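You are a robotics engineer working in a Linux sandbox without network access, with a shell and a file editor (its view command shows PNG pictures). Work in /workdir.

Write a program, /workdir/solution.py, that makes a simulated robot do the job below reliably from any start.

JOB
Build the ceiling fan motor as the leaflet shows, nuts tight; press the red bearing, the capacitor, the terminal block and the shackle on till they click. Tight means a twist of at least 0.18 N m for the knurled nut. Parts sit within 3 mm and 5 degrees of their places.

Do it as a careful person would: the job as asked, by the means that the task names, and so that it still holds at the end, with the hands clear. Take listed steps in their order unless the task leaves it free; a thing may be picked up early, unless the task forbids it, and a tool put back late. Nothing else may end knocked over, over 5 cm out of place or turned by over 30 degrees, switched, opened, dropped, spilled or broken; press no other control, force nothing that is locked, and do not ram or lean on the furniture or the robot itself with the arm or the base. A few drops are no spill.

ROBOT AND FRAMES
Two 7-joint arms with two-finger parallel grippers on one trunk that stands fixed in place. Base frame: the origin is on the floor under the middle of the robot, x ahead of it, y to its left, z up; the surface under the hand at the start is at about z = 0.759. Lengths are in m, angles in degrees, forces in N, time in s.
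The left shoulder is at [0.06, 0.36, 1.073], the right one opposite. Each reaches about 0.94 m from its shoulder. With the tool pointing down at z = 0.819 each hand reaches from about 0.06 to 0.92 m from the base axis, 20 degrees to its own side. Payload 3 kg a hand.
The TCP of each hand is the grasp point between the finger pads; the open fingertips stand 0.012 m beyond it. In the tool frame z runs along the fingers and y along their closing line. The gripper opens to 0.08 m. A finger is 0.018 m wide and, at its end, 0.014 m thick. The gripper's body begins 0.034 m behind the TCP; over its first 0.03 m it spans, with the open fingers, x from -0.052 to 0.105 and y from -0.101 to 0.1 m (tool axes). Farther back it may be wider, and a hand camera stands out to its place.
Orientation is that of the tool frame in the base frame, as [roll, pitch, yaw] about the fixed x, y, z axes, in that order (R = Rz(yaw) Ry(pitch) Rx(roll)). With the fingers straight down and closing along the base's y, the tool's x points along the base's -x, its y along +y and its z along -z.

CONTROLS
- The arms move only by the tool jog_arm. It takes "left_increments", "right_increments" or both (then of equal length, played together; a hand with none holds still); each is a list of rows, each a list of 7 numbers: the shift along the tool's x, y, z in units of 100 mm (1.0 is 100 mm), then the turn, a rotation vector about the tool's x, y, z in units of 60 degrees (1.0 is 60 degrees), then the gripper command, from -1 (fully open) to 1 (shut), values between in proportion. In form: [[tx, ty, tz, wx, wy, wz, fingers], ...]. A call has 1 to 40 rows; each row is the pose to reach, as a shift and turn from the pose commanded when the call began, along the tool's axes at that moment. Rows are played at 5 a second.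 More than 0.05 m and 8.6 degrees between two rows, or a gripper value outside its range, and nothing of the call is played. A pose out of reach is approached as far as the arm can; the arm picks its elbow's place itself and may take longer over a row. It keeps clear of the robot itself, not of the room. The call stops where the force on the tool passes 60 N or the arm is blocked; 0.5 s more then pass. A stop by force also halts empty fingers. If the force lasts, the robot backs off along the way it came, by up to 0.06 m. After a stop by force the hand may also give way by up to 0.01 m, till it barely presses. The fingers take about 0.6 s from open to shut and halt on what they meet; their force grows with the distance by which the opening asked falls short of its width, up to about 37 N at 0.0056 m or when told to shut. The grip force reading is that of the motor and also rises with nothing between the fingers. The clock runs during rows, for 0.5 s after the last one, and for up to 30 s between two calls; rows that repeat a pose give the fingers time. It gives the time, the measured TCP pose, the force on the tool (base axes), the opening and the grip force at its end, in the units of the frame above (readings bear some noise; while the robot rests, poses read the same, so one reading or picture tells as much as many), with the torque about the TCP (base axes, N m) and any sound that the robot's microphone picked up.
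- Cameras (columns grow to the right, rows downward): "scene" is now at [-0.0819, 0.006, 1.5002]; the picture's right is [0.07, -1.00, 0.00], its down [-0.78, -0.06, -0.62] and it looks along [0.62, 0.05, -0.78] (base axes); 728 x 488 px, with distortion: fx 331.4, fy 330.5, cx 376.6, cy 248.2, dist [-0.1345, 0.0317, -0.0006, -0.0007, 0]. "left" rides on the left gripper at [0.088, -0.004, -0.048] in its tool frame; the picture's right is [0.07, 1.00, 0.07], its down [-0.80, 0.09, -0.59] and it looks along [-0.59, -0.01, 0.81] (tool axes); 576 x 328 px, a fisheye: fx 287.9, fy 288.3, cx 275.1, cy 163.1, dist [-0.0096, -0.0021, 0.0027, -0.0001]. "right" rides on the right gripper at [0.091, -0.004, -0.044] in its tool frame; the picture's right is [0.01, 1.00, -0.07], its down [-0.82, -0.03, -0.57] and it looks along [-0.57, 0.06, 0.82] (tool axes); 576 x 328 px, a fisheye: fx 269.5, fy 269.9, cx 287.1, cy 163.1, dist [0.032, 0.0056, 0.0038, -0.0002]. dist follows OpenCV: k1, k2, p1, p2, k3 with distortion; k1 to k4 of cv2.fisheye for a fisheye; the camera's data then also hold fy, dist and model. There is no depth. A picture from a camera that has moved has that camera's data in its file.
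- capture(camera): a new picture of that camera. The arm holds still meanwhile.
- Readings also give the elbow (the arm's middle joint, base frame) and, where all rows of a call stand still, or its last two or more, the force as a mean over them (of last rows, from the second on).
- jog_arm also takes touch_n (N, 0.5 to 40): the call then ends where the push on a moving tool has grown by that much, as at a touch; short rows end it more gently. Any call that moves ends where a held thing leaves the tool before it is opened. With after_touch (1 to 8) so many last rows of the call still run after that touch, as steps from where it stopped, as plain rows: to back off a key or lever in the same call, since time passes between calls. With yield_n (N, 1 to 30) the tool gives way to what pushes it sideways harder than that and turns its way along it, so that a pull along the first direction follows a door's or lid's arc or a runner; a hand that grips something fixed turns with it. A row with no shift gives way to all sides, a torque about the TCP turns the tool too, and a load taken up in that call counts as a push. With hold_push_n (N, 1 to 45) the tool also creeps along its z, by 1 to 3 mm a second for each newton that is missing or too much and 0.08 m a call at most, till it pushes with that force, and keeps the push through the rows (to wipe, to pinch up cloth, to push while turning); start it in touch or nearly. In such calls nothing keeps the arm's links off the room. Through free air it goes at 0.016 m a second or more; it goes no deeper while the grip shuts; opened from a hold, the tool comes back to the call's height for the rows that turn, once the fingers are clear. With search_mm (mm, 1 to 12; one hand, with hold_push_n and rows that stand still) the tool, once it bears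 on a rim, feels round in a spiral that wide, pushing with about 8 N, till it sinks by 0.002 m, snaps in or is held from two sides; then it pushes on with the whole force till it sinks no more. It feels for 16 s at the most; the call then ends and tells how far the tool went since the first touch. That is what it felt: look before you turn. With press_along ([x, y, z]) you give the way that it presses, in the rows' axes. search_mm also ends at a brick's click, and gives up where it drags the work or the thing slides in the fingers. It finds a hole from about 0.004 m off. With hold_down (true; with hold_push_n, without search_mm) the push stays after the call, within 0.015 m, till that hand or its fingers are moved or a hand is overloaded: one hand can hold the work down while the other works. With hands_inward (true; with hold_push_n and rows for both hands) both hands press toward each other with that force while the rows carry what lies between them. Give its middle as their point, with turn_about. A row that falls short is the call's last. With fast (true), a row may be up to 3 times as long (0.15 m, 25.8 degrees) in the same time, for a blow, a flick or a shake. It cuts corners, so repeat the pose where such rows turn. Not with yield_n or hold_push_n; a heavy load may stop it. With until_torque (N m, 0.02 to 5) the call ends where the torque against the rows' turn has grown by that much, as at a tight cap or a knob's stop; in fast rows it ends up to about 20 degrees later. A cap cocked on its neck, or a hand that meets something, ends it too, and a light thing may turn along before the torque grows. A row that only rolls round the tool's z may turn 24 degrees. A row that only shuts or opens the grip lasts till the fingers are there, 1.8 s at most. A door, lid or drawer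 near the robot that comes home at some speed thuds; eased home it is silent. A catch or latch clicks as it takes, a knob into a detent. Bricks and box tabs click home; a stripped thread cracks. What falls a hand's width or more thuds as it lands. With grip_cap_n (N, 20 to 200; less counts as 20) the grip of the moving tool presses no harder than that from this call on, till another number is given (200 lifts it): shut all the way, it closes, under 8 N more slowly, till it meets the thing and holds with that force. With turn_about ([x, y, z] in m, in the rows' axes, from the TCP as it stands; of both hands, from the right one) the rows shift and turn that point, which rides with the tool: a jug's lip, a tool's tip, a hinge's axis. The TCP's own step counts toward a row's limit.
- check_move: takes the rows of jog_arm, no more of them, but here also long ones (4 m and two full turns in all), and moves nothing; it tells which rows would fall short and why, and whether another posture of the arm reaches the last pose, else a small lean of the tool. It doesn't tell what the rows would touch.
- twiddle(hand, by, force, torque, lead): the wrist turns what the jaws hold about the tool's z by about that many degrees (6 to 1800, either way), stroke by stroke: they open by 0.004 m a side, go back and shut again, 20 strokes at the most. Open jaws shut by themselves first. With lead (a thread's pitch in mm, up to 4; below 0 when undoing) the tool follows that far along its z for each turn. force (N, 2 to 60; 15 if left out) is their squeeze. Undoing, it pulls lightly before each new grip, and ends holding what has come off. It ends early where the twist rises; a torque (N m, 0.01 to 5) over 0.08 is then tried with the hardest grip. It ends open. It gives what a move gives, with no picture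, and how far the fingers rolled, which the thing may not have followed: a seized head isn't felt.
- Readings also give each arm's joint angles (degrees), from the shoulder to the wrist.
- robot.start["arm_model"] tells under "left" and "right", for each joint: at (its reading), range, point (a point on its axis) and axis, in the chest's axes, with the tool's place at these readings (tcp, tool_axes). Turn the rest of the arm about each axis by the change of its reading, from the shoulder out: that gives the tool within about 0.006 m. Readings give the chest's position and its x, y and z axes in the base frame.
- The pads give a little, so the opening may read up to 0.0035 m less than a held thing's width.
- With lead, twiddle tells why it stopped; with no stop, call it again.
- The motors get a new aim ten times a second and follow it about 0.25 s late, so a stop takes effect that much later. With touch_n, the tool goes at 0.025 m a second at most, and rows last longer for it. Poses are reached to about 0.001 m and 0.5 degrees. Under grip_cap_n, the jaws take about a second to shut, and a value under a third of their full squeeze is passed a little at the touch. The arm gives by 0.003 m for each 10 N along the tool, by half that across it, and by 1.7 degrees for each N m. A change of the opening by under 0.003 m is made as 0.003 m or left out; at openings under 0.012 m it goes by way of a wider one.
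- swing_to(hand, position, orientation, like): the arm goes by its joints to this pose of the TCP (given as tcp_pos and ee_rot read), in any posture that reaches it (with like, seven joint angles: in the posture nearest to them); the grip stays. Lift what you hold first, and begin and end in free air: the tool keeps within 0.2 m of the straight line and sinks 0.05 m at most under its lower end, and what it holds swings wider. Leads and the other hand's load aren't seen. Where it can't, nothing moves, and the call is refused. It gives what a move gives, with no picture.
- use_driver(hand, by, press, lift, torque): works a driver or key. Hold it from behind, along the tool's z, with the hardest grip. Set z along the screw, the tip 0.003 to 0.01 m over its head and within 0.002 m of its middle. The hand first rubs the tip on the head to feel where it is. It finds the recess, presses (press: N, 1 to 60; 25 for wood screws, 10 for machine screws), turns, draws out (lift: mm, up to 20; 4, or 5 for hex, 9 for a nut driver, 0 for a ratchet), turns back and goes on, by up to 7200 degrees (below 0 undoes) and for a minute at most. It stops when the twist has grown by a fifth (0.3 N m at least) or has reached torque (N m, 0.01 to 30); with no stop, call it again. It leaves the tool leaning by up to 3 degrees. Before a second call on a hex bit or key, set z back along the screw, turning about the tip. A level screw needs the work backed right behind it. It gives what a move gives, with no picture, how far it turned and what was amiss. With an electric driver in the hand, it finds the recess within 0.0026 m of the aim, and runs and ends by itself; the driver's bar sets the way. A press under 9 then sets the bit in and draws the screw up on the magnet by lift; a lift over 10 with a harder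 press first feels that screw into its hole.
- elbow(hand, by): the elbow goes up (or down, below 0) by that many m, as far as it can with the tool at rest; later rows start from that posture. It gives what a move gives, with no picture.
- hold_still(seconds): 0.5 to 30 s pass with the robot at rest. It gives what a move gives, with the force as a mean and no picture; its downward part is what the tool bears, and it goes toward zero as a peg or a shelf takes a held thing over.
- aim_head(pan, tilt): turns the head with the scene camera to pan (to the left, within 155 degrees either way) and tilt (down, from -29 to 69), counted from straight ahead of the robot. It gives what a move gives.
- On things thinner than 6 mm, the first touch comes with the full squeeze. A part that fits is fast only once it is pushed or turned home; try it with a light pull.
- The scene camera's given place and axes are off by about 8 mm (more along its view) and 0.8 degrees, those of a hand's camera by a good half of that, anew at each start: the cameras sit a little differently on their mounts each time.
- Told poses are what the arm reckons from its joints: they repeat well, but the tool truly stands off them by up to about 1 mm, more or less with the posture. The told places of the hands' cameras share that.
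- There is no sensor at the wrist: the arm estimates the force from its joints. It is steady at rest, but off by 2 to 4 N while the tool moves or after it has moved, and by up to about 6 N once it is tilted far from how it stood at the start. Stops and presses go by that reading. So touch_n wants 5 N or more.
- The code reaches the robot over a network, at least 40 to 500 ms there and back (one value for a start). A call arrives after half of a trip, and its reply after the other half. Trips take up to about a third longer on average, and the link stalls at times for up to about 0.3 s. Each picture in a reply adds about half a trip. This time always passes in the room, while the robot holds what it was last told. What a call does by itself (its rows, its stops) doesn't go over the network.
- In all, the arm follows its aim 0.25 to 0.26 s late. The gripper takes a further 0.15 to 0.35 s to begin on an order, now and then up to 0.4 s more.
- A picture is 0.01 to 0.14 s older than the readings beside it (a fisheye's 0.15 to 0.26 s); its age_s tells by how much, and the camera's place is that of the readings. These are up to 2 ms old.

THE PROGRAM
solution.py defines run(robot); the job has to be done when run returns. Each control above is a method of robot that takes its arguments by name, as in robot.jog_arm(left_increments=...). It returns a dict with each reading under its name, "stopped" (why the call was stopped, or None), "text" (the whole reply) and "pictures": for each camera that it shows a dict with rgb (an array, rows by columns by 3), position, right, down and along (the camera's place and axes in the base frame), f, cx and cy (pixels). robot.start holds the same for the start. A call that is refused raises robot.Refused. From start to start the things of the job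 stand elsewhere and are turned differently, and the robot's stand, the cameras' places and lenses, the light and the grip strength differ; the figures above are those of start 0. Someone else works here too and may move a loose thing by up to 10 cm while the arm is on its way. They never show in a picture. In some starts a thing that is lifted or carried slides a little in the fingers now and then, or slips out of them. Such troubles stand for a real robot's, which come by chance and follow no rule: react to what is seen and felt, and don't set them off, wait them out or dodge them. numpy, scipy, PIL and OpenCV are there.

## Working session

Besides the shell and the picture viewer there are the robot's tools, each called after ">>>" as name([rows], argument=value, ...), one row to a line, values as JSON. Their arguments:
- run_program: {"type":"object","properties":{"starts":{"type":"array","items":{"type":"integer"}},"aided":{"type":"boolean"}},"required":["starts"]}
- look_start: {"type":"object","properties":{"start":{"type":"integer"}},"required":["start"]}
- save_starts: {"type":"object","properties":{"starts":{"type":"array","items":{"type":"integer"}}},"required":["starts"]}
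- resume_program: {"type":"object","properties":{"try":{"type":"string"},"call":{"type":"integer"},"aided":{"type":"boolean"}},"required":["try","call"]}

Start 0 reads:
t: 0.0
left_tcp_pos: [0.614, 0.3217, 1.1063]
left_ee_rot: [180.0, 0.0, 179.9]
left_force: [-0.1, 0.0, 0.0]
left_wrist_torque: [0.0, -0.01, -0.01]
left_finger_gap: 0.0799
left_grip_force: 0.0
left_joint angles: [4.1, -0.1, -0.1, 113.3, 0.0, 66.8, 3.9]
left_elbow: [0.1421, 0.3539, 1.389]
right_tcp_pos: [0.5233, -0.2189, 1.0304]
right_ee_rot: [-180.0, 0.0, 180.0]
right_force: [0.1, -0.1, -0.2]
right_wrist_torque: [0.02, 0.01, 0.0]
right_finger_gap: 0.0799
right_grip_force: 0.0
right_joint angles: [10.7, -8.1, 6.1, 134.2, 1.1, 53.8, 16.2]
right_elbow: [0.0952, -0.3452, 1.3972]
chest position: [-0.0002, 0.0, 1.073]
chest axes: [[1.0, 0.0, 0.0], [0.0, 1.0, 0.0], [0.0, 0.0, 1.0]]
head pan, tilt: [4.1, 51.3]
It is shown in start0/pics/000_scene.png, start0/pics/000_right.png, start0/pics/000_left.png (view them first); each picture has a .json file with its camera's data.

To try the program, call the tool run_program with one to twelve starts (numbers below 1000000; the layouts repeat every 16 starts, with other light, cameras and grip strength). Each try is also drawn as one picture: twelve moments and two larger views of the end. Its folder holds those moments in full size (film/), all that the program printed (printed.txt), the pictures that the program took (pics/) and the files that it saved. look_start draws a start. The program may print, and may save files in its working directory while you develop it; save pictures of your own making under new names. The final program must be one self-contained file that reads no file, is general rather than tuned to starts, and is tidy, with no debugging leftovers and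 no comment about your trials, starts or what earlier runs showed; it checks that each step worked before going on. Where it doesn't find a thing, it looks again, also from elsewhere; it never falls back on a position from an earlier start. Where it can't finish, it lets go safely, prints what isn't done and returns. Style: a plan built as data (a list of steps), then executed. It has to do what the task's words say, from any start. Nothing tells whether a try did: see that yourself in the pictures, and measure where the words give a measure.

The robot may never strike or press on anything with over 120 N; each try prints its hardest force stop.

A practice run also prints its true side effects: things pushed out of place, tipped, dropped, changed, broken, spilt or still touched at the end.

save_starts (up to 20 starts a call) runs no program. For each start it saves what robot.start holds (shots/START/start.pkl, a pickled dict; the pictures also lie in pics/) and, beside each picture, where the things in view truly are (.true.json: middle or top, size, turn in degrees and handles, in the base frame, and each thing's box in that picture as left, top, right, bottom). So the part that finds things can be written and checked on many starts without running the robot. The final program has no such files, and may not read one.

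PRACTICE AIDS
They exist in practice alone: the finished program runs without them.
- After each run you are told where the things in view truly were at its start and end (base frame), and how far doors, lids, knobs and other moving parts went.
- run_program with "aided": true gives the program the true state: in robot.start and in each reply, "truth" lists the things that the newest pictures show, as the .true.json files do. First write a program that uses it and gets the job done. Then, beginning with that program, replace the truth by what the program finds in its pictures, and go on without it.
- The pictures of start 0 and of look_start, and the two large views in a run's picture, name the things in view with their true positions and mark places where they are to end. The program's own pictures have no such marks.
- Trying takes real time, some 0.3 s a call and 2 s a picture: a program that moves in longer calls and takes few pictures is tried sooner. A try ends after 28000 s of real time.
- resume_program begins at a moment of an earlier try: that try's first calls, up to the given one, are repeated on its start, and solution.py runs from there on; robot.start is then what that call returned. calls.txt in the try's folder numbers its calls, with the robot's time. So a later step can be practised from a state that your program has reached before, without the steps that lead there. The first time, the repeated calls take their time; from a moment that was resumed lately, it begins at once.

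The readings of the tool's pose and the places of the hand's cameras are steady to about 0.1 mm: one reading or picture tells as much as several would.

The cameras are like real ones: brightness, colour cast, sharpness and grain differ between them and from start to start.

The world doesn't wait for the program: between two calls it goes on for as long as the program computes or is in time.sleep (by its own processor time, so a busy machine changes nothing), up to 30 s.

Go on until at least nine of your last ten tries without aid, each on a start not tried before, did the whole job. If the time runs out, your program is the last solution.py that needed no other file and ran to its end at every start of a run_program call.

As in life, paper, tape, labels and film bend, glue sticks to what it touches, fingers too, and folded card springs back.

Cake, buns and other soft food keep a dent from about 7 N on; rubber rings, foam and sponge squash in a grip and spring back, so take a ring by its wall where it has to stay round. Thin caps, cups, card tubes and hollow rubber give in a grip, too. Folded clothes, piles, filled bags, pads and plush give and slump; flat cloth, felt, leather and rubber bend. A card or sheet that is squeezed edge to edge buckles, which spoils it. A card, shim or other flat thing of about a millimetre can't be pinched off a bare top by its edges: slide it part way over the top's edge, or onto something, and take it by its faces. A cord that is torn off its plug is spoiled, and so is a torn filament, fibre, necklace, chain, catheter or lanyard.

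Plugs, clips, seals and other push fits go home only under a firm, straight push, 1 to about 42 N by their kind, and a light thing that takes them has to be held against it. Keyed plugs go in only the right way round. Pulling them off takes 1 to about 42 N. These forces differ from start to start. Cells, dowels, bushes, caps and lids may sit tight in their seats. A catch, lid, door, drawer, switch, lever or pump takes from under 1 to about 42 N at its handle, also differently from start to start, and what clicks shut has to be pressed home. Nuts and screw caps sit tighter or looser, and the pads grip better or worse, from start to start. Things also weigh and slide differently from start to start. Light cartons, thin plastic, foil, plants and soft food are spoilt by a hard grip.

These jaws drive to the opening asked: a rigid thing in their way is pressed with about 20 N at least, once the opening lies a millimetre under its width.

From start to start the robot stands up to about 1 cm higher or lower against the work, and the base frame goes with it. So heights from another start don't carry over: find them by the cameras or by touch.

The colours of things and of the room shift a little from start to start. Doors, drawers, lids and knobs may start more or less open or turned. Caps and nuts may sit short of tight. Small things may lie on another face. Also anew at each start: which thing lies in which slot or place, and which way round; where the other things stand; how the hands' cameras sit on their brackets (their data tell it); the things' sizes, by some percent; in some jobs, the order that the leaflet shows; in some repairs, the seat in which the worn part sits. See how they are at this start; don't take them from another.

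```bash
cd /workdir; ls -laR . | head -50; cat start0/pics/*.json; nproc; free -g; python3 -c "import cv2, numpy, scipy; print(cv2.__version__, numpy.__version__, scipy.__version__)"
```

```text
.:
total 16
drwxr-xr-x  4 agent agent 4096 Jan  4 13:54 .
drwxr-xr-x 22 root  root  4096 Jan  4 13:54 ..
drwxr-xr-x  2 agent agent 4096 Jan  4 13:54 pics
drwxr-xr-x  3 agent agent 4096 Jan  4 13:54 start0

./pics:
total 8
drwxr-xr-x 2 agent agent 4096 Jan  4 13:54 .
drwxr-xr-x 4 agent agent 4096 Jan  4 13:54 ..

./start0:
total 12
drwxr-xr-x 3 agent agent 4096 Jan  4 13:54 .
drwxr-xr-x 4 agent agent 4096 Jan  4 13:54 ..
drwxr-xr-x 2 agent agent 4096 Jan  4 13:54 pics

./start0/pics:
total 1200
drwxr-xr-x 2 agent agent   4096 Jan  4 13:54 .
drwxr-xr-x 3 agent agent   4096 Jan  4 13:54 ..
-rw-r--r-- 1 agent agent    276 Jan  1  1970 000_left.json
-rw-r--r-- 1 agent agent 322215 Jan  1  1970 000_left.png
-rw-r--r-- 1 agent agent    273 Jan  1  1970 000_right.json
-rw-r--r-- 1 agent agent 326813 Jan  1  1970 000_right.png
-rw-r--r-- 1 agent agent    277 Jan  1  1970 000_scene.json
-rw-r--r-- 1 agent agent 553834 Jan  1  1970 000_scene.png
{"position": [0.5251, 0.3191, 1.154], "right": [-0.0654, 0.9956, -0.066], "down": [0.8031, 0.0918, 0.5887], "along": [0.5923, -0.0146, -0.8056], "f": 287.9, "cx": 275.1, "cy": 163.1, "fy": 288.3, "dist": [-0.0096, -0.0021, 0.0027, -0.0001], "model": "fisheye", "age_s": 0.243}{"position": [0.4323, -0.2235, 1.074], "right": [-0.0081, 0.9978, 0.066], "down": [0.8227, -0.0308, 0.5677], "along": [0.5684, 0.0589, -0.8206], "f": 269.5, "cx": 287.1, "cy": 163.1, "fy": 269.9, "dist": [0.032, 0.0056, 0.0038, -0.0002], "model": "fisheye", "age_s": 0.232}{"position": [-0.0819, 0.006, 1.5002], "right": [0.0723, -0.9974, 0.0], "down": [-0.7786, -0.0564, -0.625],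 "along": [0.6234, 0.0452, -0.7806], "f": 331.4, "cx": 376.6, "cy": 248.2, "fy": 330.5, "dist": [-0.1345, 0.0317, -0.0006, -0.0007, 0], "model": "radial", "age_s": 0.126}2
               total        used        free      shared  buff/cache   available
Mem:               3           0           3           0           0           3
Swap:              0           0           0
4.12.0 2.3.5 1.16.1
```

View /workdir/start0/pics/000_scene.png

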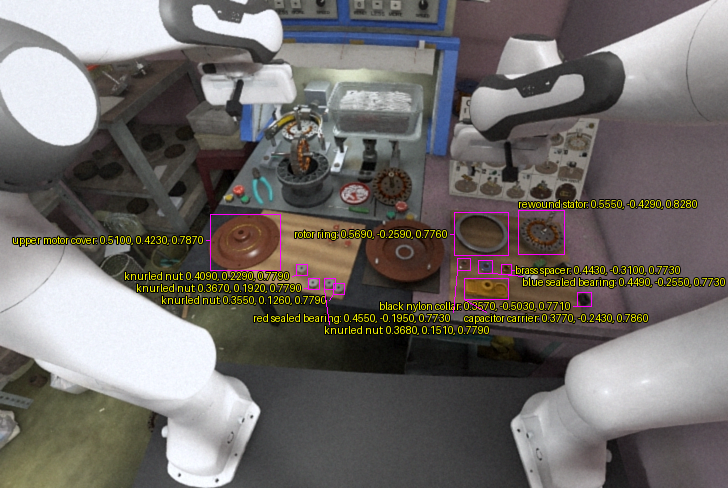

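View /workdir/start0/pics/000_right.png

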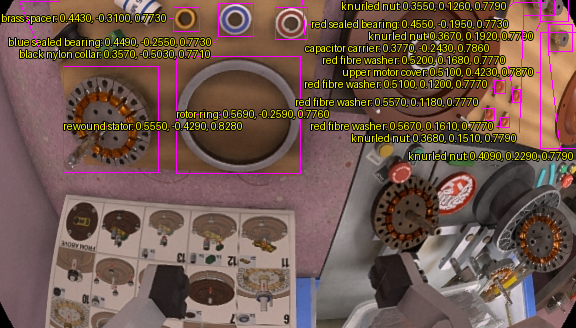

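View /workdir/start0/pics/000_left.png

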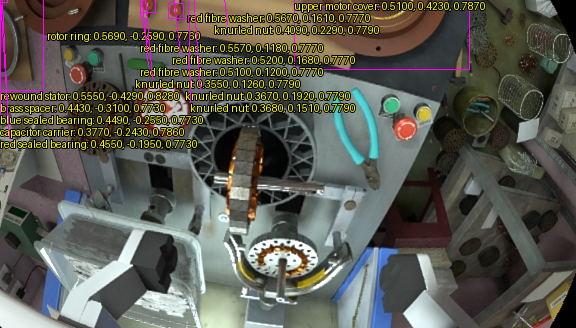

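>>> save_starts(starts=[0,1,2,3,4,5,6,7,8,9,10,11,12,13,14,15])

```text
shots/0: start.pkl, pics/000_scene.true.json, pics/000_right.true.json, pics/000_left.true.json
shots/1: start.pkl, pics/000_scene.true.json, pics/000_right.true.json, pics/000_left.true.json
shots/2: start.pkl, pics/000_scene.true.json, pics/000_right.true.json, pics/000_left.true.json
shots/3: start.pkl, pics/000_scene.true.json, pics/000_right.true.json, pics/000_left.true.json
shots/4: start.pkl, pics/000_scene.true.json, pics/000_right.true.json, pics/000_left.true.json
shots/5: start.pkl, pics/000_scene.true.json, pics/000_right.true.json, pics/000_left.true.json
shots/6: start.pkl, pics/000_scene.true.json, pics/000_right.true.json, pics/000_left.true.json
shots/7: start.pkl, pics/000_scene.true.json, pics/000_right.true.json, pics/000_left.true.json
shots/8: start.pkl, pics/000_scene.true.json, pics/000_right.true.json, pics/000_left.true.json
shots/9: start.pkl, pics/000_scene.true.json, pics/000_right.true.json, pics/000_left.true.json
shots/10: start.pkl, pics/000_scene.true.json, pics/000_right.true.json, pics/000_left.true.json
shots/11: start.pkl, pics/000_scene.true.json, pics/000_right.true.json, pics/000_left.true.json
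shots/12: start.pkl, pics/000_scene.true.json, pics/000_right.true.json, pics/000_left.true.json
shots/13: start.pkl, pics/000_scene.true.json, pics/000_right.true.json, pics/000_left.true.json
shots/14: start.pkl, pics/000_scene.true.json, pics/000_right.true.json, pics/000_left.true.json
shots/15: start.pkl, pics/000_scene.true.json, pics/000_right.true.json, pics/000_left.true.json
```

```bash
cd /workdir; ls -R shots/0; for f in shots/0/pics/*.true.json; do echo $f; python3 -c "
import json,sys
d=json.load(open('$f'))
print(type(d))
if isinstance(d,dict):
  for k,v in d.items():
    if isinstance(v,list):
      print(k)
      for x in v: print('  ',x)
    else: print(k,v)
else:
  for x in d: print(x)
"; done
python3 -c "
import pickle
d=pickle.load(open('shots/0/start.pkl','rb'))
for k,v in d.items():
  if k=='pictures':
    for c,p in v.items(): print(c,{a:(b if a!='rgb' else b.shape) for a,b in p.items()})
  else: print(k,v)
"
```

```text
shots/0:
pics
start.pkl

shots/0/pics:
000_left.json
000_left.png
000_left.true.json
000_right.json
000_right.png
000_right.true.json
000_scene.json
000_scene.png
000_scene.true.json
shots/0/pics/000_left.true.json
<class 'dict'>
time_s 0.0
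things
   {'name': 'rotor ring', 'centre': [0.569, -0.259, 0.776], 'size': [0.152, 0.152, 0.016], 'yaw': -96.0, 'tilt': 0, 'foot_top_z': [0.768, 0.784], 'box': [-34, -19, 43, 90]}
   {'name': 'rewound stator', 'centre': [0.555, -0.429, 0.828], 'size': [0.127, 0.127, 0.119], 'yaw': -96.0, 'tilt': 0, 'foot_top_z': [0.768, 0.887], 'box': [-41, 26, -17, 77]}
   {'name': 'brass spacer', 'centre': [0.443, -0.31, 0.773], 'size': [0.023, 0.023, 0.011], 'yaw': -96.0, 'tilt': 0, 'foot_top_z': [0.768, 0.779], 'box': [-18, -14, -13, -5]}
   {'name': 'blue sealed bearing', 'centre': [0.449, -0.255, 0.773], 'size': [0.035, 0.035, 0.01], 'yaw': -96.0, 'tilt': 0, 'foot_top_z': [0.768, 0.778], 'box': [-19, -33, 7, 2]}
   {'name': 'upper motor cover', 'centre': [0.51, 0.423, 0.787], 'size': [0.206, 0.206, 0.038], 'yaw': -36.0, 'tilt': 0, 'foot_top_z': [0.768, 0.806], 'box': [294, -101, 469, 69]}
   {'name': 'red fibre washer', 'centre': [0.567, 0.161, 0.777], 'size': [0.018, 0.018, 0.002], 'yaw': 171.0, 'tilt': 0, 'foot_top_z': [0.776, 0.778], 'box': [168, 3, 183, 18]}
   {'name': 'red fibre washer', 'centre': [0.557, 0.118, 0.777], 'size': [0.018, 0.018, 0.002], 'yaw': -160.0, 'tilt': 0, 'foot_top_z': [0.776, 0.778], 'box': [140, -3, 155, 12]}
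   {'name': 'red fibre washer', 'centre': [0.52, 0.168, 0.777], 'size': [0.018, 0.018, 0.002], 'yaw': 171.0, 'tilt': 0, 'foot_top_z': [0.776, 0.778], 'box': [172, -31, 188, -16]}
   {'name': 'red fibre washer', 'centre': [0.51, 0.12, 0.777], 'size': [0.018, 0.018, 0.002], 'yaw': -15.0, 'tilt': 0, 'foot_top_z': [0.776, 0.778], 'box': [140, -35, 156, -20]}
   {'name': 'black nylon collar', 'centre': [0.357, -0.503, 0.771], 'size': [0.032, 0.032, 0.014], 'yaw': -64.0, 'tilt': 21, 'foot_top_z': [0.757, 0.786]}
   {'name': 'capacitor carrier', 'centre': [0.377, -0.243, 0.786], 'size': [0.108, 0.042, 0.021], 'yaw': -96.0, 'tilt': 0, 'foot_top_z': [0.776, 0.797], 'box': [-4, -71, 20, -39]}
   {'name': 'red sealed bearing', 'centre': [0.455, -0.195, 0.773], 'size': [0.035, 0.035, 0.01], 'yaw': -96.0, 'tilt': 0, 'foot_top_z': [0.768, 0.778], 'box': [-4, -37, 22, -3]}
   {'name': 'knurled nut', 'centre': [0.409, 0.229, 0.779], 'size': [0.026, 0.026, 0.023], 'yaw': 176.0, 'tilt': 0, 'foot_top_z': [0.768, 0.791], 'box': [214, -118, 241, -95]}
   {'name': 'knurled nut', 'centre': [0.355, 0.126, 0.779], 'size': [0.026, 0.026, 0.023], 'yaw': 67.0, 'tilt': 0, 'foot_top_z': [0.768, 0.791], 'box': [135, -143, 170, -116]}
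   {'name': 'knurled nut', 'centre': [0.367, 0.192, 0.779], 'size': [0.026, 0.026, 0.023], 'yaw': -47.0, 'tilt': 0, 'foot_top_z': [0.768, 0.791], 'box': [185, -143, 216, -119]}
   {'name': 'knurled nut', 'centre': [0.368, 0.151, 0.779], 'size': [0.026, 0.026, 0.023], 'yaw': -144.0, 'tilt': 0, 'foot_top_z': [0.768, 0.791], 'box': [153, -138, 186, -113]}
shots/0/pics/000_right.true.json
<class 'dict'>
time_s 0.0
things
   {'name': 'rotor ring', 'centre': [0.569, -0.259, 0.776], 'size': [0.152, 0.152, 0.016], 'yaw': -96.0, 'tilt': 0, 'foot_top_z': [0.768, 0.784], 'box': [176, 56, 300, 173]}
   {'name': 'rewound stator', 'centre': [0.555, -0.429, 0.828], 'size': [0.127, 0.127, 0.119], 'yaw': -96.0, 'tilt': 0, 'foot_top_z': [0.768, 0.887], 'box': [63, 66, 158, 172]}
   {'name': 'brass spacer', 'centre': [0.443, -0.31, 0.773], 'size': [0.023, 0.023, 0.011], 'yaw': -96.0, 'tilt': 0, 'foot_top_z': [0.768, 0.779], 'box': [173, 7, 199, 31]}
   {'name': 'blue sealed bearing', 'centre': [0.449, -0.255, 0.773], 'size': [0.035, 0.035, 0.01], 'yaw': -96.0, 'tilt': 0, 'foot_top_z': [0.768, 0.778], 'box': [218, 3, 253, 36]}
   {'name': 'upper motor cover', 'centre': [0.51, 0.423, 0.787], 'size': [0.206, 0.206, 0.038], 'yaw': -36.0, 'tilt': 0, 'foot_top_z': [0.768, 0.806], 'box': [540, 32, 610, 148]}
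   {'name': 'red fibre washer', 'centre': [0.567, 0.161, 0.777], 'size': [0.018, 0.018, 0.002], 'yaw': 171.0, 'tilt': 0, 'foot_top_z': [0.776, 0.778], 'box': [500, 117, 509, 127]}
   {'name': 'red fibre washer', 'centre': [0.557, 0.118, 0.777], 'size': [0.018, 0.018, 0.002], 'yaw': -160.0, 'tilt': 0, 'foot_top_z': [0.776, 0.778], 'box': [485, 108, 494, 120]}
   {'name': 'red fibre washer', 'centre': [0.52, 0.168, 0.777], 'size': [0.018, 0.018, 0.002], 'yaw': 171.0, 'tilt': 0, 'foot_top_z': [0.776, 0.778], 'box': [512, 89, 521, 102]}
   {'name': 'red fibre washer', 'centre': [0.51, 0.12, 0.777], 'size': [0.018, 0.018, 0.002], 'yaw': -15.0, 'tilt': 0, 'foot_top_z': [0.776, 0.778], 'box': [494, 80, 505, 93]}
   {'name': 'black nylon collar', 'centre': [0.357, -0.503, 0.771], 'size': [0.032, 0.032, 0.014], 'yaw': -64.0, 'tilt': 21, 'foot_top_z': [0.757, 0.786], 'box': [19, -45, 59, 1]}
   {'name': 'capacitor carrier', 'centre': [0.377, -0.243, 0.786], 'size': [0.108, 0.042, 0.021], 'yaw': -96.0, 'tilt': 0, 'foot_top_z': [0.776, 0.797], 'box': [185, -75, 301, -18]}
   {'name': 'red sealed bearing', 'centre': [0.455, -0.195, 0.773], 'size': [0.035, 0.035, 0.01], 'yaw': -96.0, 'tilt': 0, 'foot_top_z': [0.768, 0.778], 'box': [275, 7, 307, 39]}
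   {'name': 'knurled nut', 'centre': [0.409, 0.229, 0.779], 'size': [0.026, 0.026, 0.023], 'yaw': 176.0, 'tilt': 0, 'foot_top_z': [0.768, 0.791], 'box': [548, 24, 572, 51]}
   {'name': 'knurled nut', 'centre': [0.355, 0.126, 0.779], 'size': [0.026, 0.026, 0.023], 'yaw': 67.0, 'tilt': 0, 'foot_top_z': [0.768, 0.791], 'box': [513, -32, 545, 2]}
   {'name': 'knurled nut', 'centre': [0.367, 0.192, 0.779], 'size': [0.026, 0.026, 0.023], 'yaw': -47.0, 'tilt': 0, 'foot_top_z': [0.768, 0.791], 'box': [540, -11, 568, 21]}
   {'name': 'knurled nut', 'centre': [0.368, 0.151, 0.779], 'size': [0.026, 0.026, 0.023], 'yaw': -144.0, 'tilt': 0, 'foot_top_z': [0.768, 0.791], 'box': [523, -18, 554, 15]}
shots/0/pics/000_scene.true.json
<class 'dict'>
time_s 0.0
things
   {'name': 'rotor ring', 'centre': [0.569, -0.259, 0.776], 'size': [0.152, 0.152, 0.016], 'yaw': -96.0, 'tilt': 0, 'foot_top_z': [0.768, 0.784], 'box': [454, 212, 508, 255]}
   {'name': 'rewound stator', 'centre': [0.555, -0.429, 0.828], 'size': [0.127, 0.127, 0.119], 'yaw': -96.0, 'tilt': 0, 'foot_top_z': [0.768, 0.887], 'box': [518, 210, 564, 254]}
   {'name': 'brass spacer', 'centre': [0.443, -0.31, 0.773], 'size': [0.023, 0.023, 0.011], 'yaw': -96.0, 'tilt': 0, 'foot_top_z': [0.768, 0.779], 'box': [501, 264, 511, 274]}
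   {'name': 'blue sealed bearing', 'centre': [0.449, -0.255, 0.773], 'size': [0.035, 0.035, 0.01], 'yaw': -96.0, 'tilt': 0, 'foot_top_z': [0.768, 0.778], 'box': [478, 260, 492, 273]}
   {'name': 'upper motor cover', 'centre': [0.51, 0.423, 0.787], 'size': [0.206, 0.206, 0.038], 'yaw': -36.0, 'tilt': 0, 'foot_top_z': [0.768, 0.806], 'box': [210, 214, 280, 270]}
   {'name': 'red fibre washer', 'centre': [0.567, 0.161, 0.777], 'size': [0.018, 0.018, 0.002], 'yaw': 171.0, 'tilt': 0, 'foot_top_z': [0.776, 0.778]}
   {'name': 'red fibre washer', 'centre': [0.557, 0.118, 0.777], 'size': [0.018, 0.018, 0.002], 'yaw': -160.0, 'tilt': 0, 'foot_top_z': [0.776, 0.778]}
   {'name': 'red fibre washer', 'centre': [0.52, 0.168, 0.777], 'size': [0.018, 0.018, 0.002], 'yaw': 171.0, 'tilt': 0, 'foot_top_z': [0.776, 0.778]}
   {'name': 'red fibre washer', 'centre': [0.51, 0.12, 0.777], 'size': [0.018, 0.018, 0.002], 'yaw': -15.0, 'tilt': 0, 'foot_top_z': [0.776, 0.778]}
   {'name': 'black nylon collar', 'centre': [0.357, -0.503, 0.771], 'size': [0.032, 0.032, 0.014], 'yaw': -64.0, 'tilt': 21, 'foot_top_z': [0.757, 0.786], 'box': [577, 292, 591, 306]}
   {'name': 'capacitor carrier', 'centre': [0.377, -0.243, 0.786], 'size': [0.108, 0.042, 0.021], 'yaw': -96.0, 'tilt': 0, 'foot_top_z': [0.776, 0.797], 'box': [464, 278, 508, 299]}
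   {'name': 'red sealed bearing', 'centre': [0.455, -0.195, 0.773], 'size': [0.035, 0.035, 0.01], 'yaw': -96.0, 'tilt': 0, 'foot_top_z': [0.768, 0.778], 'box': [457, 258, 470, 270]}
   {'name': 'knurled nut', 'centre': [0.409, 0.229, 0.779], 'size': [0.026, 0.026, 0.023], 'yaw': 176.0, 'tilt': 0, 'foot_top_z': [0.768, 0.791], 'box': [296, 264, 307, 275]}
   {'name': 'knurled nut', 'centre': [0.355, 0.126, 0.779], 'size': [0.026, 0.026, 0.023], 'yaw': 67.0, 'tilt': 0, 'foot_top_z': [0.768, 0.791], 'box': [333, 283, 344, 294]}
   {'name': 'knurled nut', 'centre': [0.367, 0.192, 0.779], 'size': [0.026, 0.026, 0.023], 'yaw': -47.0, 'tilt': 0, 'foot_top_z': [0.768, 0.791], 'box': [308, 278, 319, 289]}
   {'name': 'knurled nut', 'centre': [0.368, 0.151, 0.779], 'size': [0.026, 0.026, 0.023], 'yaw': -144.0, 'tilt': 0, 'foot_top_z': [0.768, 0.791], 'box': [324, 278, 335, 289]}
stopped None
text t: 0.0
left_tcp_pos: [0.614, 0.3217, 1.1063]
left_ee_rot: [180.0, 0.0, 179.9]
left_force: [-0.1, 0.0, 0.0]
left_wrist_torque: [0.0, -0.01, -0.01]
left_finger_gap: 0.0799
left_grip_force: 0.0
left_joint angles: [4.1, -0.1, -0.1, 113.3, 0.0, 66.8, 3.9]
left_elbow: [0.1421, 0.3539, 1.389]
right_tcp_pos: [0.5233, -0.2189, 1.0304]
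right_ee_rot: [-180.0, 0.0, 180.0]
right_force: [0.1, -0.1, -0.2]
right_wrist_torque: [0.02, 0.01, 0.0]
right_finger_gap: 0.0799
right_grip_force: 0.0
right_joint angles: [10.7, -8.1, 6.1, 134.2, 1.1, 53.8, 16.2]
right_elbow: [0.0952, -0.3452, 1.3972]
chest position: [-0.0002, 0.0, 1.073]
chest axes: [[1.0, 0.0, 0.0], [0.0, 1.0, 0.0], [0.0, 0.0, 1.0]]
head pan, tilt: [4.1, 51.3]
t 0.0
left_tcp_pos [0.614, 0.3217, 1.1063]
left_ee_rot [180.0, 0.0, 179.9]
left_force [-0.1, 0.0, 0.0]
left_wrist_torque [0.0, -0.01, -0.01]
left_finger_gap 0.0799
left_grip_force 0.0
left_joint angles [4.1, -0.1, -0.1, 113.3, 0.0, 66.8, 3.9]
left_elbow [0.1421, 0.3539, 1.389]
right_tcp_pos [0.5233, -0.2189, 1.0304]
right_ee_rot [-180.0, 0.0, 180.0]
right_force [0.1, -0.1, -0.2]
right_wrist_torque [0.02, 0.01, 0.0]
right_finger_gap 0.0799
right_grip_force 0.0
right_joint angles [10.7, -8.1, 6.1, 134.2, 1.1, 53.8, 16.2]
right_elbow [0.0952, -0.3452, 1.3972]
chest position [-0.0002, 0.0, 1.073]
chest axes [[1.0, 0.0, 0.0], [0.0, 1.0, 0.0], [0.0, 0.0, 1.0]]
head pan, tilt [4.1, 51.3]
scene {'position': array([-0.0819,  0.006 ,  1.5002]), 'right': array([ 0.0723, -0.9974,  0.    ]), 'down': array([-0.7786, -0.0564, -0.625 ]), 'along': array([ 0.6234,  0.0452, -0.7806]), 'f': 331.4, 'cx': 376.6, 'cy': 248.2, 'fy': 330.5, 'dist': array([-0.1345,  0.0317, -0.0006, -0.0007,  0.    ]), 'model': 'radial', 'age_s': 0.126, 'rgb': (488, 728, 3)}
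right {'position': array([ 0.4323, -0.2235,  1.074 ]), 'right': array([-0.0081,  0.9978,  0.066 ]), 'down': array([ 0.8227, -0.0308,  0.5677]), 'along': array([ 0.5684,  0.0589, -0.8206]), 'f': 269.5, 'cx': 287.1, 'cy': 163.1, 'fy': 269.9, 'dist': array([ 0.032 ,  0.0056,  0.0038, -0.0002]), 'model': 'fisheye', 'age_s': 0.232, 'rgb': (328, 576, 3)}
left {'position': array([0.5251, 0.3191, 1.154 ]), 'right': array([-0.0654,  0.9956, -0.066 ]), 'down': array([0.8031, 0.0918, 0.5887]), 'along': array([ 0.5923, -0.0146, -0.8056]), 'f': 287.9, 'cx': 275.1, 'cy': 163.1, 'fy': 288.3, 'dist': array([-0.0096, -0.0021,  0.0027, -0.0001]), 'model': 'fisheye', 'age_s': 0.243, 'rgb': (328, 576, 3)}
arm_model {'left': {'at': [4.06, -0.07, -0.1, 113.32, -0.01, 66.76, 3.91], 'range': [[-164.0, 164.0], [-99.0, 99.0], [-164.0, 164.0], [6.0, 174.0], [-164.0, 164.0], [-33.0, 179.0], [-209.0, 119.0]], 'point': [[0.06, 0.36, 0.0], [0.06, 0.36, 0.0], [0.0596, 0.36, 0.316], [0.1419, 0.3543, 0.3161], [0.5264, 0.3277, 0.2404], [0.5264, 0.3277, 0.2404], [0.6141, 0.3216, 0.1334]], 'axis': [[0.0, 0.0, -1.0], [0.0709, 0.9975, 0.0], [0.0013, -0.0001, -1.0], [0.0691, 0.9976, 0.0], [-0.9166, 0.0635, 0.3947], [0.0691, 0.9976, 0.0001], [0.0001, -0.0001, 1.0]], 'slides': [False, False, False, False, False, False, False], 'tcp': [0.6141, 0.3216, 0.0334], 'tool_axes': [[-1.0, 0.0009, 0.0001], [0.0009, 1.0, 0.0001], [-0.0001, 0.0001, -1.0]]}, 'right': {'at': [10.71, -8.05, 6.11, 134.17, 1.06, 53.83, 16.16], 'range': [[-164.0, 164.0], [-99.0, 99.0], [-164.0, 164.0], [6.0, 174.0], [-164.0, 164.0], [-33.0, 179.0], [-209.0, 119.0]], 'point': [[0.06, -0.36, 0.0], [0.06, -0.36, 0.0], [0.0165, -0.3682, 0.3129], [0.0947, -0.3445, 0.3244], [0.4388, -0.2434, 0.1644], [0.4388, -0.2434, 0.1644], [0.5234, -0.2189, 0.0575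]], 'axis': [[0.0, 0.0, 1.0], [-0.1858, 0.9826, 0.0], [-0.1377, -0.026, 0.9901], [-0.2883, 0.9574, -0.0149], [0.7756, 0.2244, -0.59], [-0.2778, 0.9606, 0.0001], [0.0002, 0.0002, -1.0]], 'slides': [False, False, False, False, False, False, False], 'tcp': [0.5234, -0.2189, -0.0425], 'tool_axes': [[-1.0, 0.0006, -0.0002], [0.0006, 1.0, 0.0002], [0.0002, 0.0002, -1.0]]}}
```

```bash
cd /workdir; mkdir -p v; python3 -c "
import pickle,cv2,numpy as np
for g in range(4):
  ims=[]
  for s in range(4*g,4*g+4):
    d=pickle.load(open(f'shots/{s}/start.pkl','rb'))
    ims.append(d['pictures']['scene']['rgb'][:,:,::-1])
    print(s,d['left_tcp_pos'],d['right_tcp_pos'],d['left_ee_rot'],d['right_ee_rot'],d['head pan, tilt'],d['chest position'], ims[-1].shape, d['pictures']['left']['rgb'].shape)
  cv2.imwrite(f'v/sc{g}.png',np.vstack([np.hstack(ims[:2]),np.hstack(ims[2:])]))
d=pickle.load(open(f'shots/0/start.pkl','rb'))
cv2.imwrite('v/r0.png',cv2.resize(d['pictures']['right']['rgb'][::-1,::-1,::-1],None,fx=3,fy=3,interpolation=cv2.INTER_CUBIC))
cv2.imwrite('v/s0.png',cv2.resize(d['pictures']['scene']['rgb'][60:360,180:640,::-1],None,fx=3.5,fy=3.5,interpolation=cv2.INTER_CUBIC))
"
```

```text
0 [0.614, 0.3217, 1.1063] [0.5233, -0.2189, 1.0304] [180.0, 0.0, 179.9] [-180.0, 0.0, 180.0] [4.1, 51.3] [-0.0002, 0.0, 1.073] (488, 728, 3) (328, 576, 3)
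1 [0.4478, 0.2845, 1.1092] [0.5114, -0.176, 1.1006] [-180.0, 0.0, -180.0] [-180.0, 0.0, -179.9] [1.7, 46.7] [-0.0, -0.0001, 1.0731] (488, 728, 3) (328, 576, 3)
2 [0.6314, 0.2671, 1.0542] [0.5901, -0.2582, 1.0685] [-180.0, 0.0, -180.0] [-180.0, 0.0, 179.9] [2.8, 56.0] [-0.0, 0.0002, 1.0731] (488, 728, 3) (328, 576, 3)
3 [0.533, 0.251, 1.0499] [0.5603, -0.1914, 1.0231] [180.0, 0.0, 180.0] [-180.0, 0.1, -179.9] [5.8, 52.2] [-0.0, 0.0, 1.0729] (488, 728, 3) (328, 576, 3)
4 [0.4225, 0.3189, 1.0467] [0.479, -0.0772, 1.0609] [179.9, -0.2, -179.8] [-180.0, 0.0, 180.0] [8.2, 52.8] [0.0, 0.0, 1.0731] (488, 728, 3) (328, 576, 3)
5 [0.4801, 0.182, 1.0388] [0.482, -0.3011, 1.1114] [179.9, -0.1, -180.0] [180.0, 0.0, 180.0] [-2.0, 47.9] [-0.0, -0.0001, 1.0729] (488, 728, 3) (328, 576, 3)
6 [0.5308, 0.209, 1.0634] [0.5647, -0.1683, 1.0601] [-180.0, 0.0, -180.0] [-180.0, 0.0, 180.0] [8.2, 54.1] [-0.0001, -0.0001, 1.0729] (488, 728, 3) (328, 576, 3)
7 [0.5002, 0.1724, 1.1154] [0.5967, -0.3275, 1.0764] [180.0, 0.0, 180.0] [-179.9, -0.1, -180.0] [-2.0, 51.3] [0.0001, -0.0001, 1.073] (488, 728, 3) (328, 576, 3)
8 [0.4914, 0.307, 1.0809] [0.6363, -0.1624, 1.0401] [-180.0, 0.0, 180.0] [-180.0, 0.0, 180.0] [6.5, 54.4] [-0.0001, 0.0, 1.073] (488, 728, 3) (328, 576, 3)
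9 [0.59, 0.2078, 1.0779] [0.5115, -0.1701, 1.0784] [180.0, -0.1, 180.0] [-180.0, 0.0, 180.0] [-2.5, 48.6] [-0.0001, -0.0001, 1.073] (488, 728, 3) (328, 576, 3)
10 [0.5286, 0.4112, 1.1138] [0.6756, -0.1349, 1.052] [179.9, 0.1, -179.8] [-180.0, 0.0, -180.0] [7.9, 53.5] [-0.0002, 0.0001, 1.0731] (488, 728, 3) (328, 576, 3)
11 [0.472, 0.2828, 1.0317] [0.5261, -0.1224, 1.0356] [-180.0, 0.0, -179.9] [-180.0, 0.1, 180.0] [4.7, 46.1] [-0.0, 0.0, 1.073] (488, 728, 3) (328, 576, 3)
12 [0.597, 0.3417, 1.0562] [0.616, -0.2435, 1.0976] [-180.0, 0.0, 179.9] [-180.0, 0.0, 180.0] [7.3, 57.6] [-0.0001, -0.0001, 1.0727] (488, 728, 3) (328, 576, 3)
13 [0.6178, 0.3191, 1.053] [0.6422, -0.2237, 1.1023] [-180.0, 0.0, -179.9] [-180.0, 0.0, -180.0] [4.4, 52.0] [0.0, 0.0, 1.0729] (488, 728, 3) (328, 576, 3)
14 [0.4919, 0.2536, 1.0907] [0.6235, -0.1601, 1.0729] [180.0, 0.0, 180.0] [180.0, 0.0, 179.9] [7.9, 49.7] [-0.0001, 0.0001, 1.073] (488, 728, 3) (328, 576, 3)
15 [0.5724, 0.3317, 1.0504] [0.6509, -0.1701, 1.099] [180.0, 0.0, -180.0] [179.9, -0.1, -179.9] [10.9, 59.2] [-0.0001, -0.0, 1.0731] (488, 728, 3) (328, 576, 3)
```

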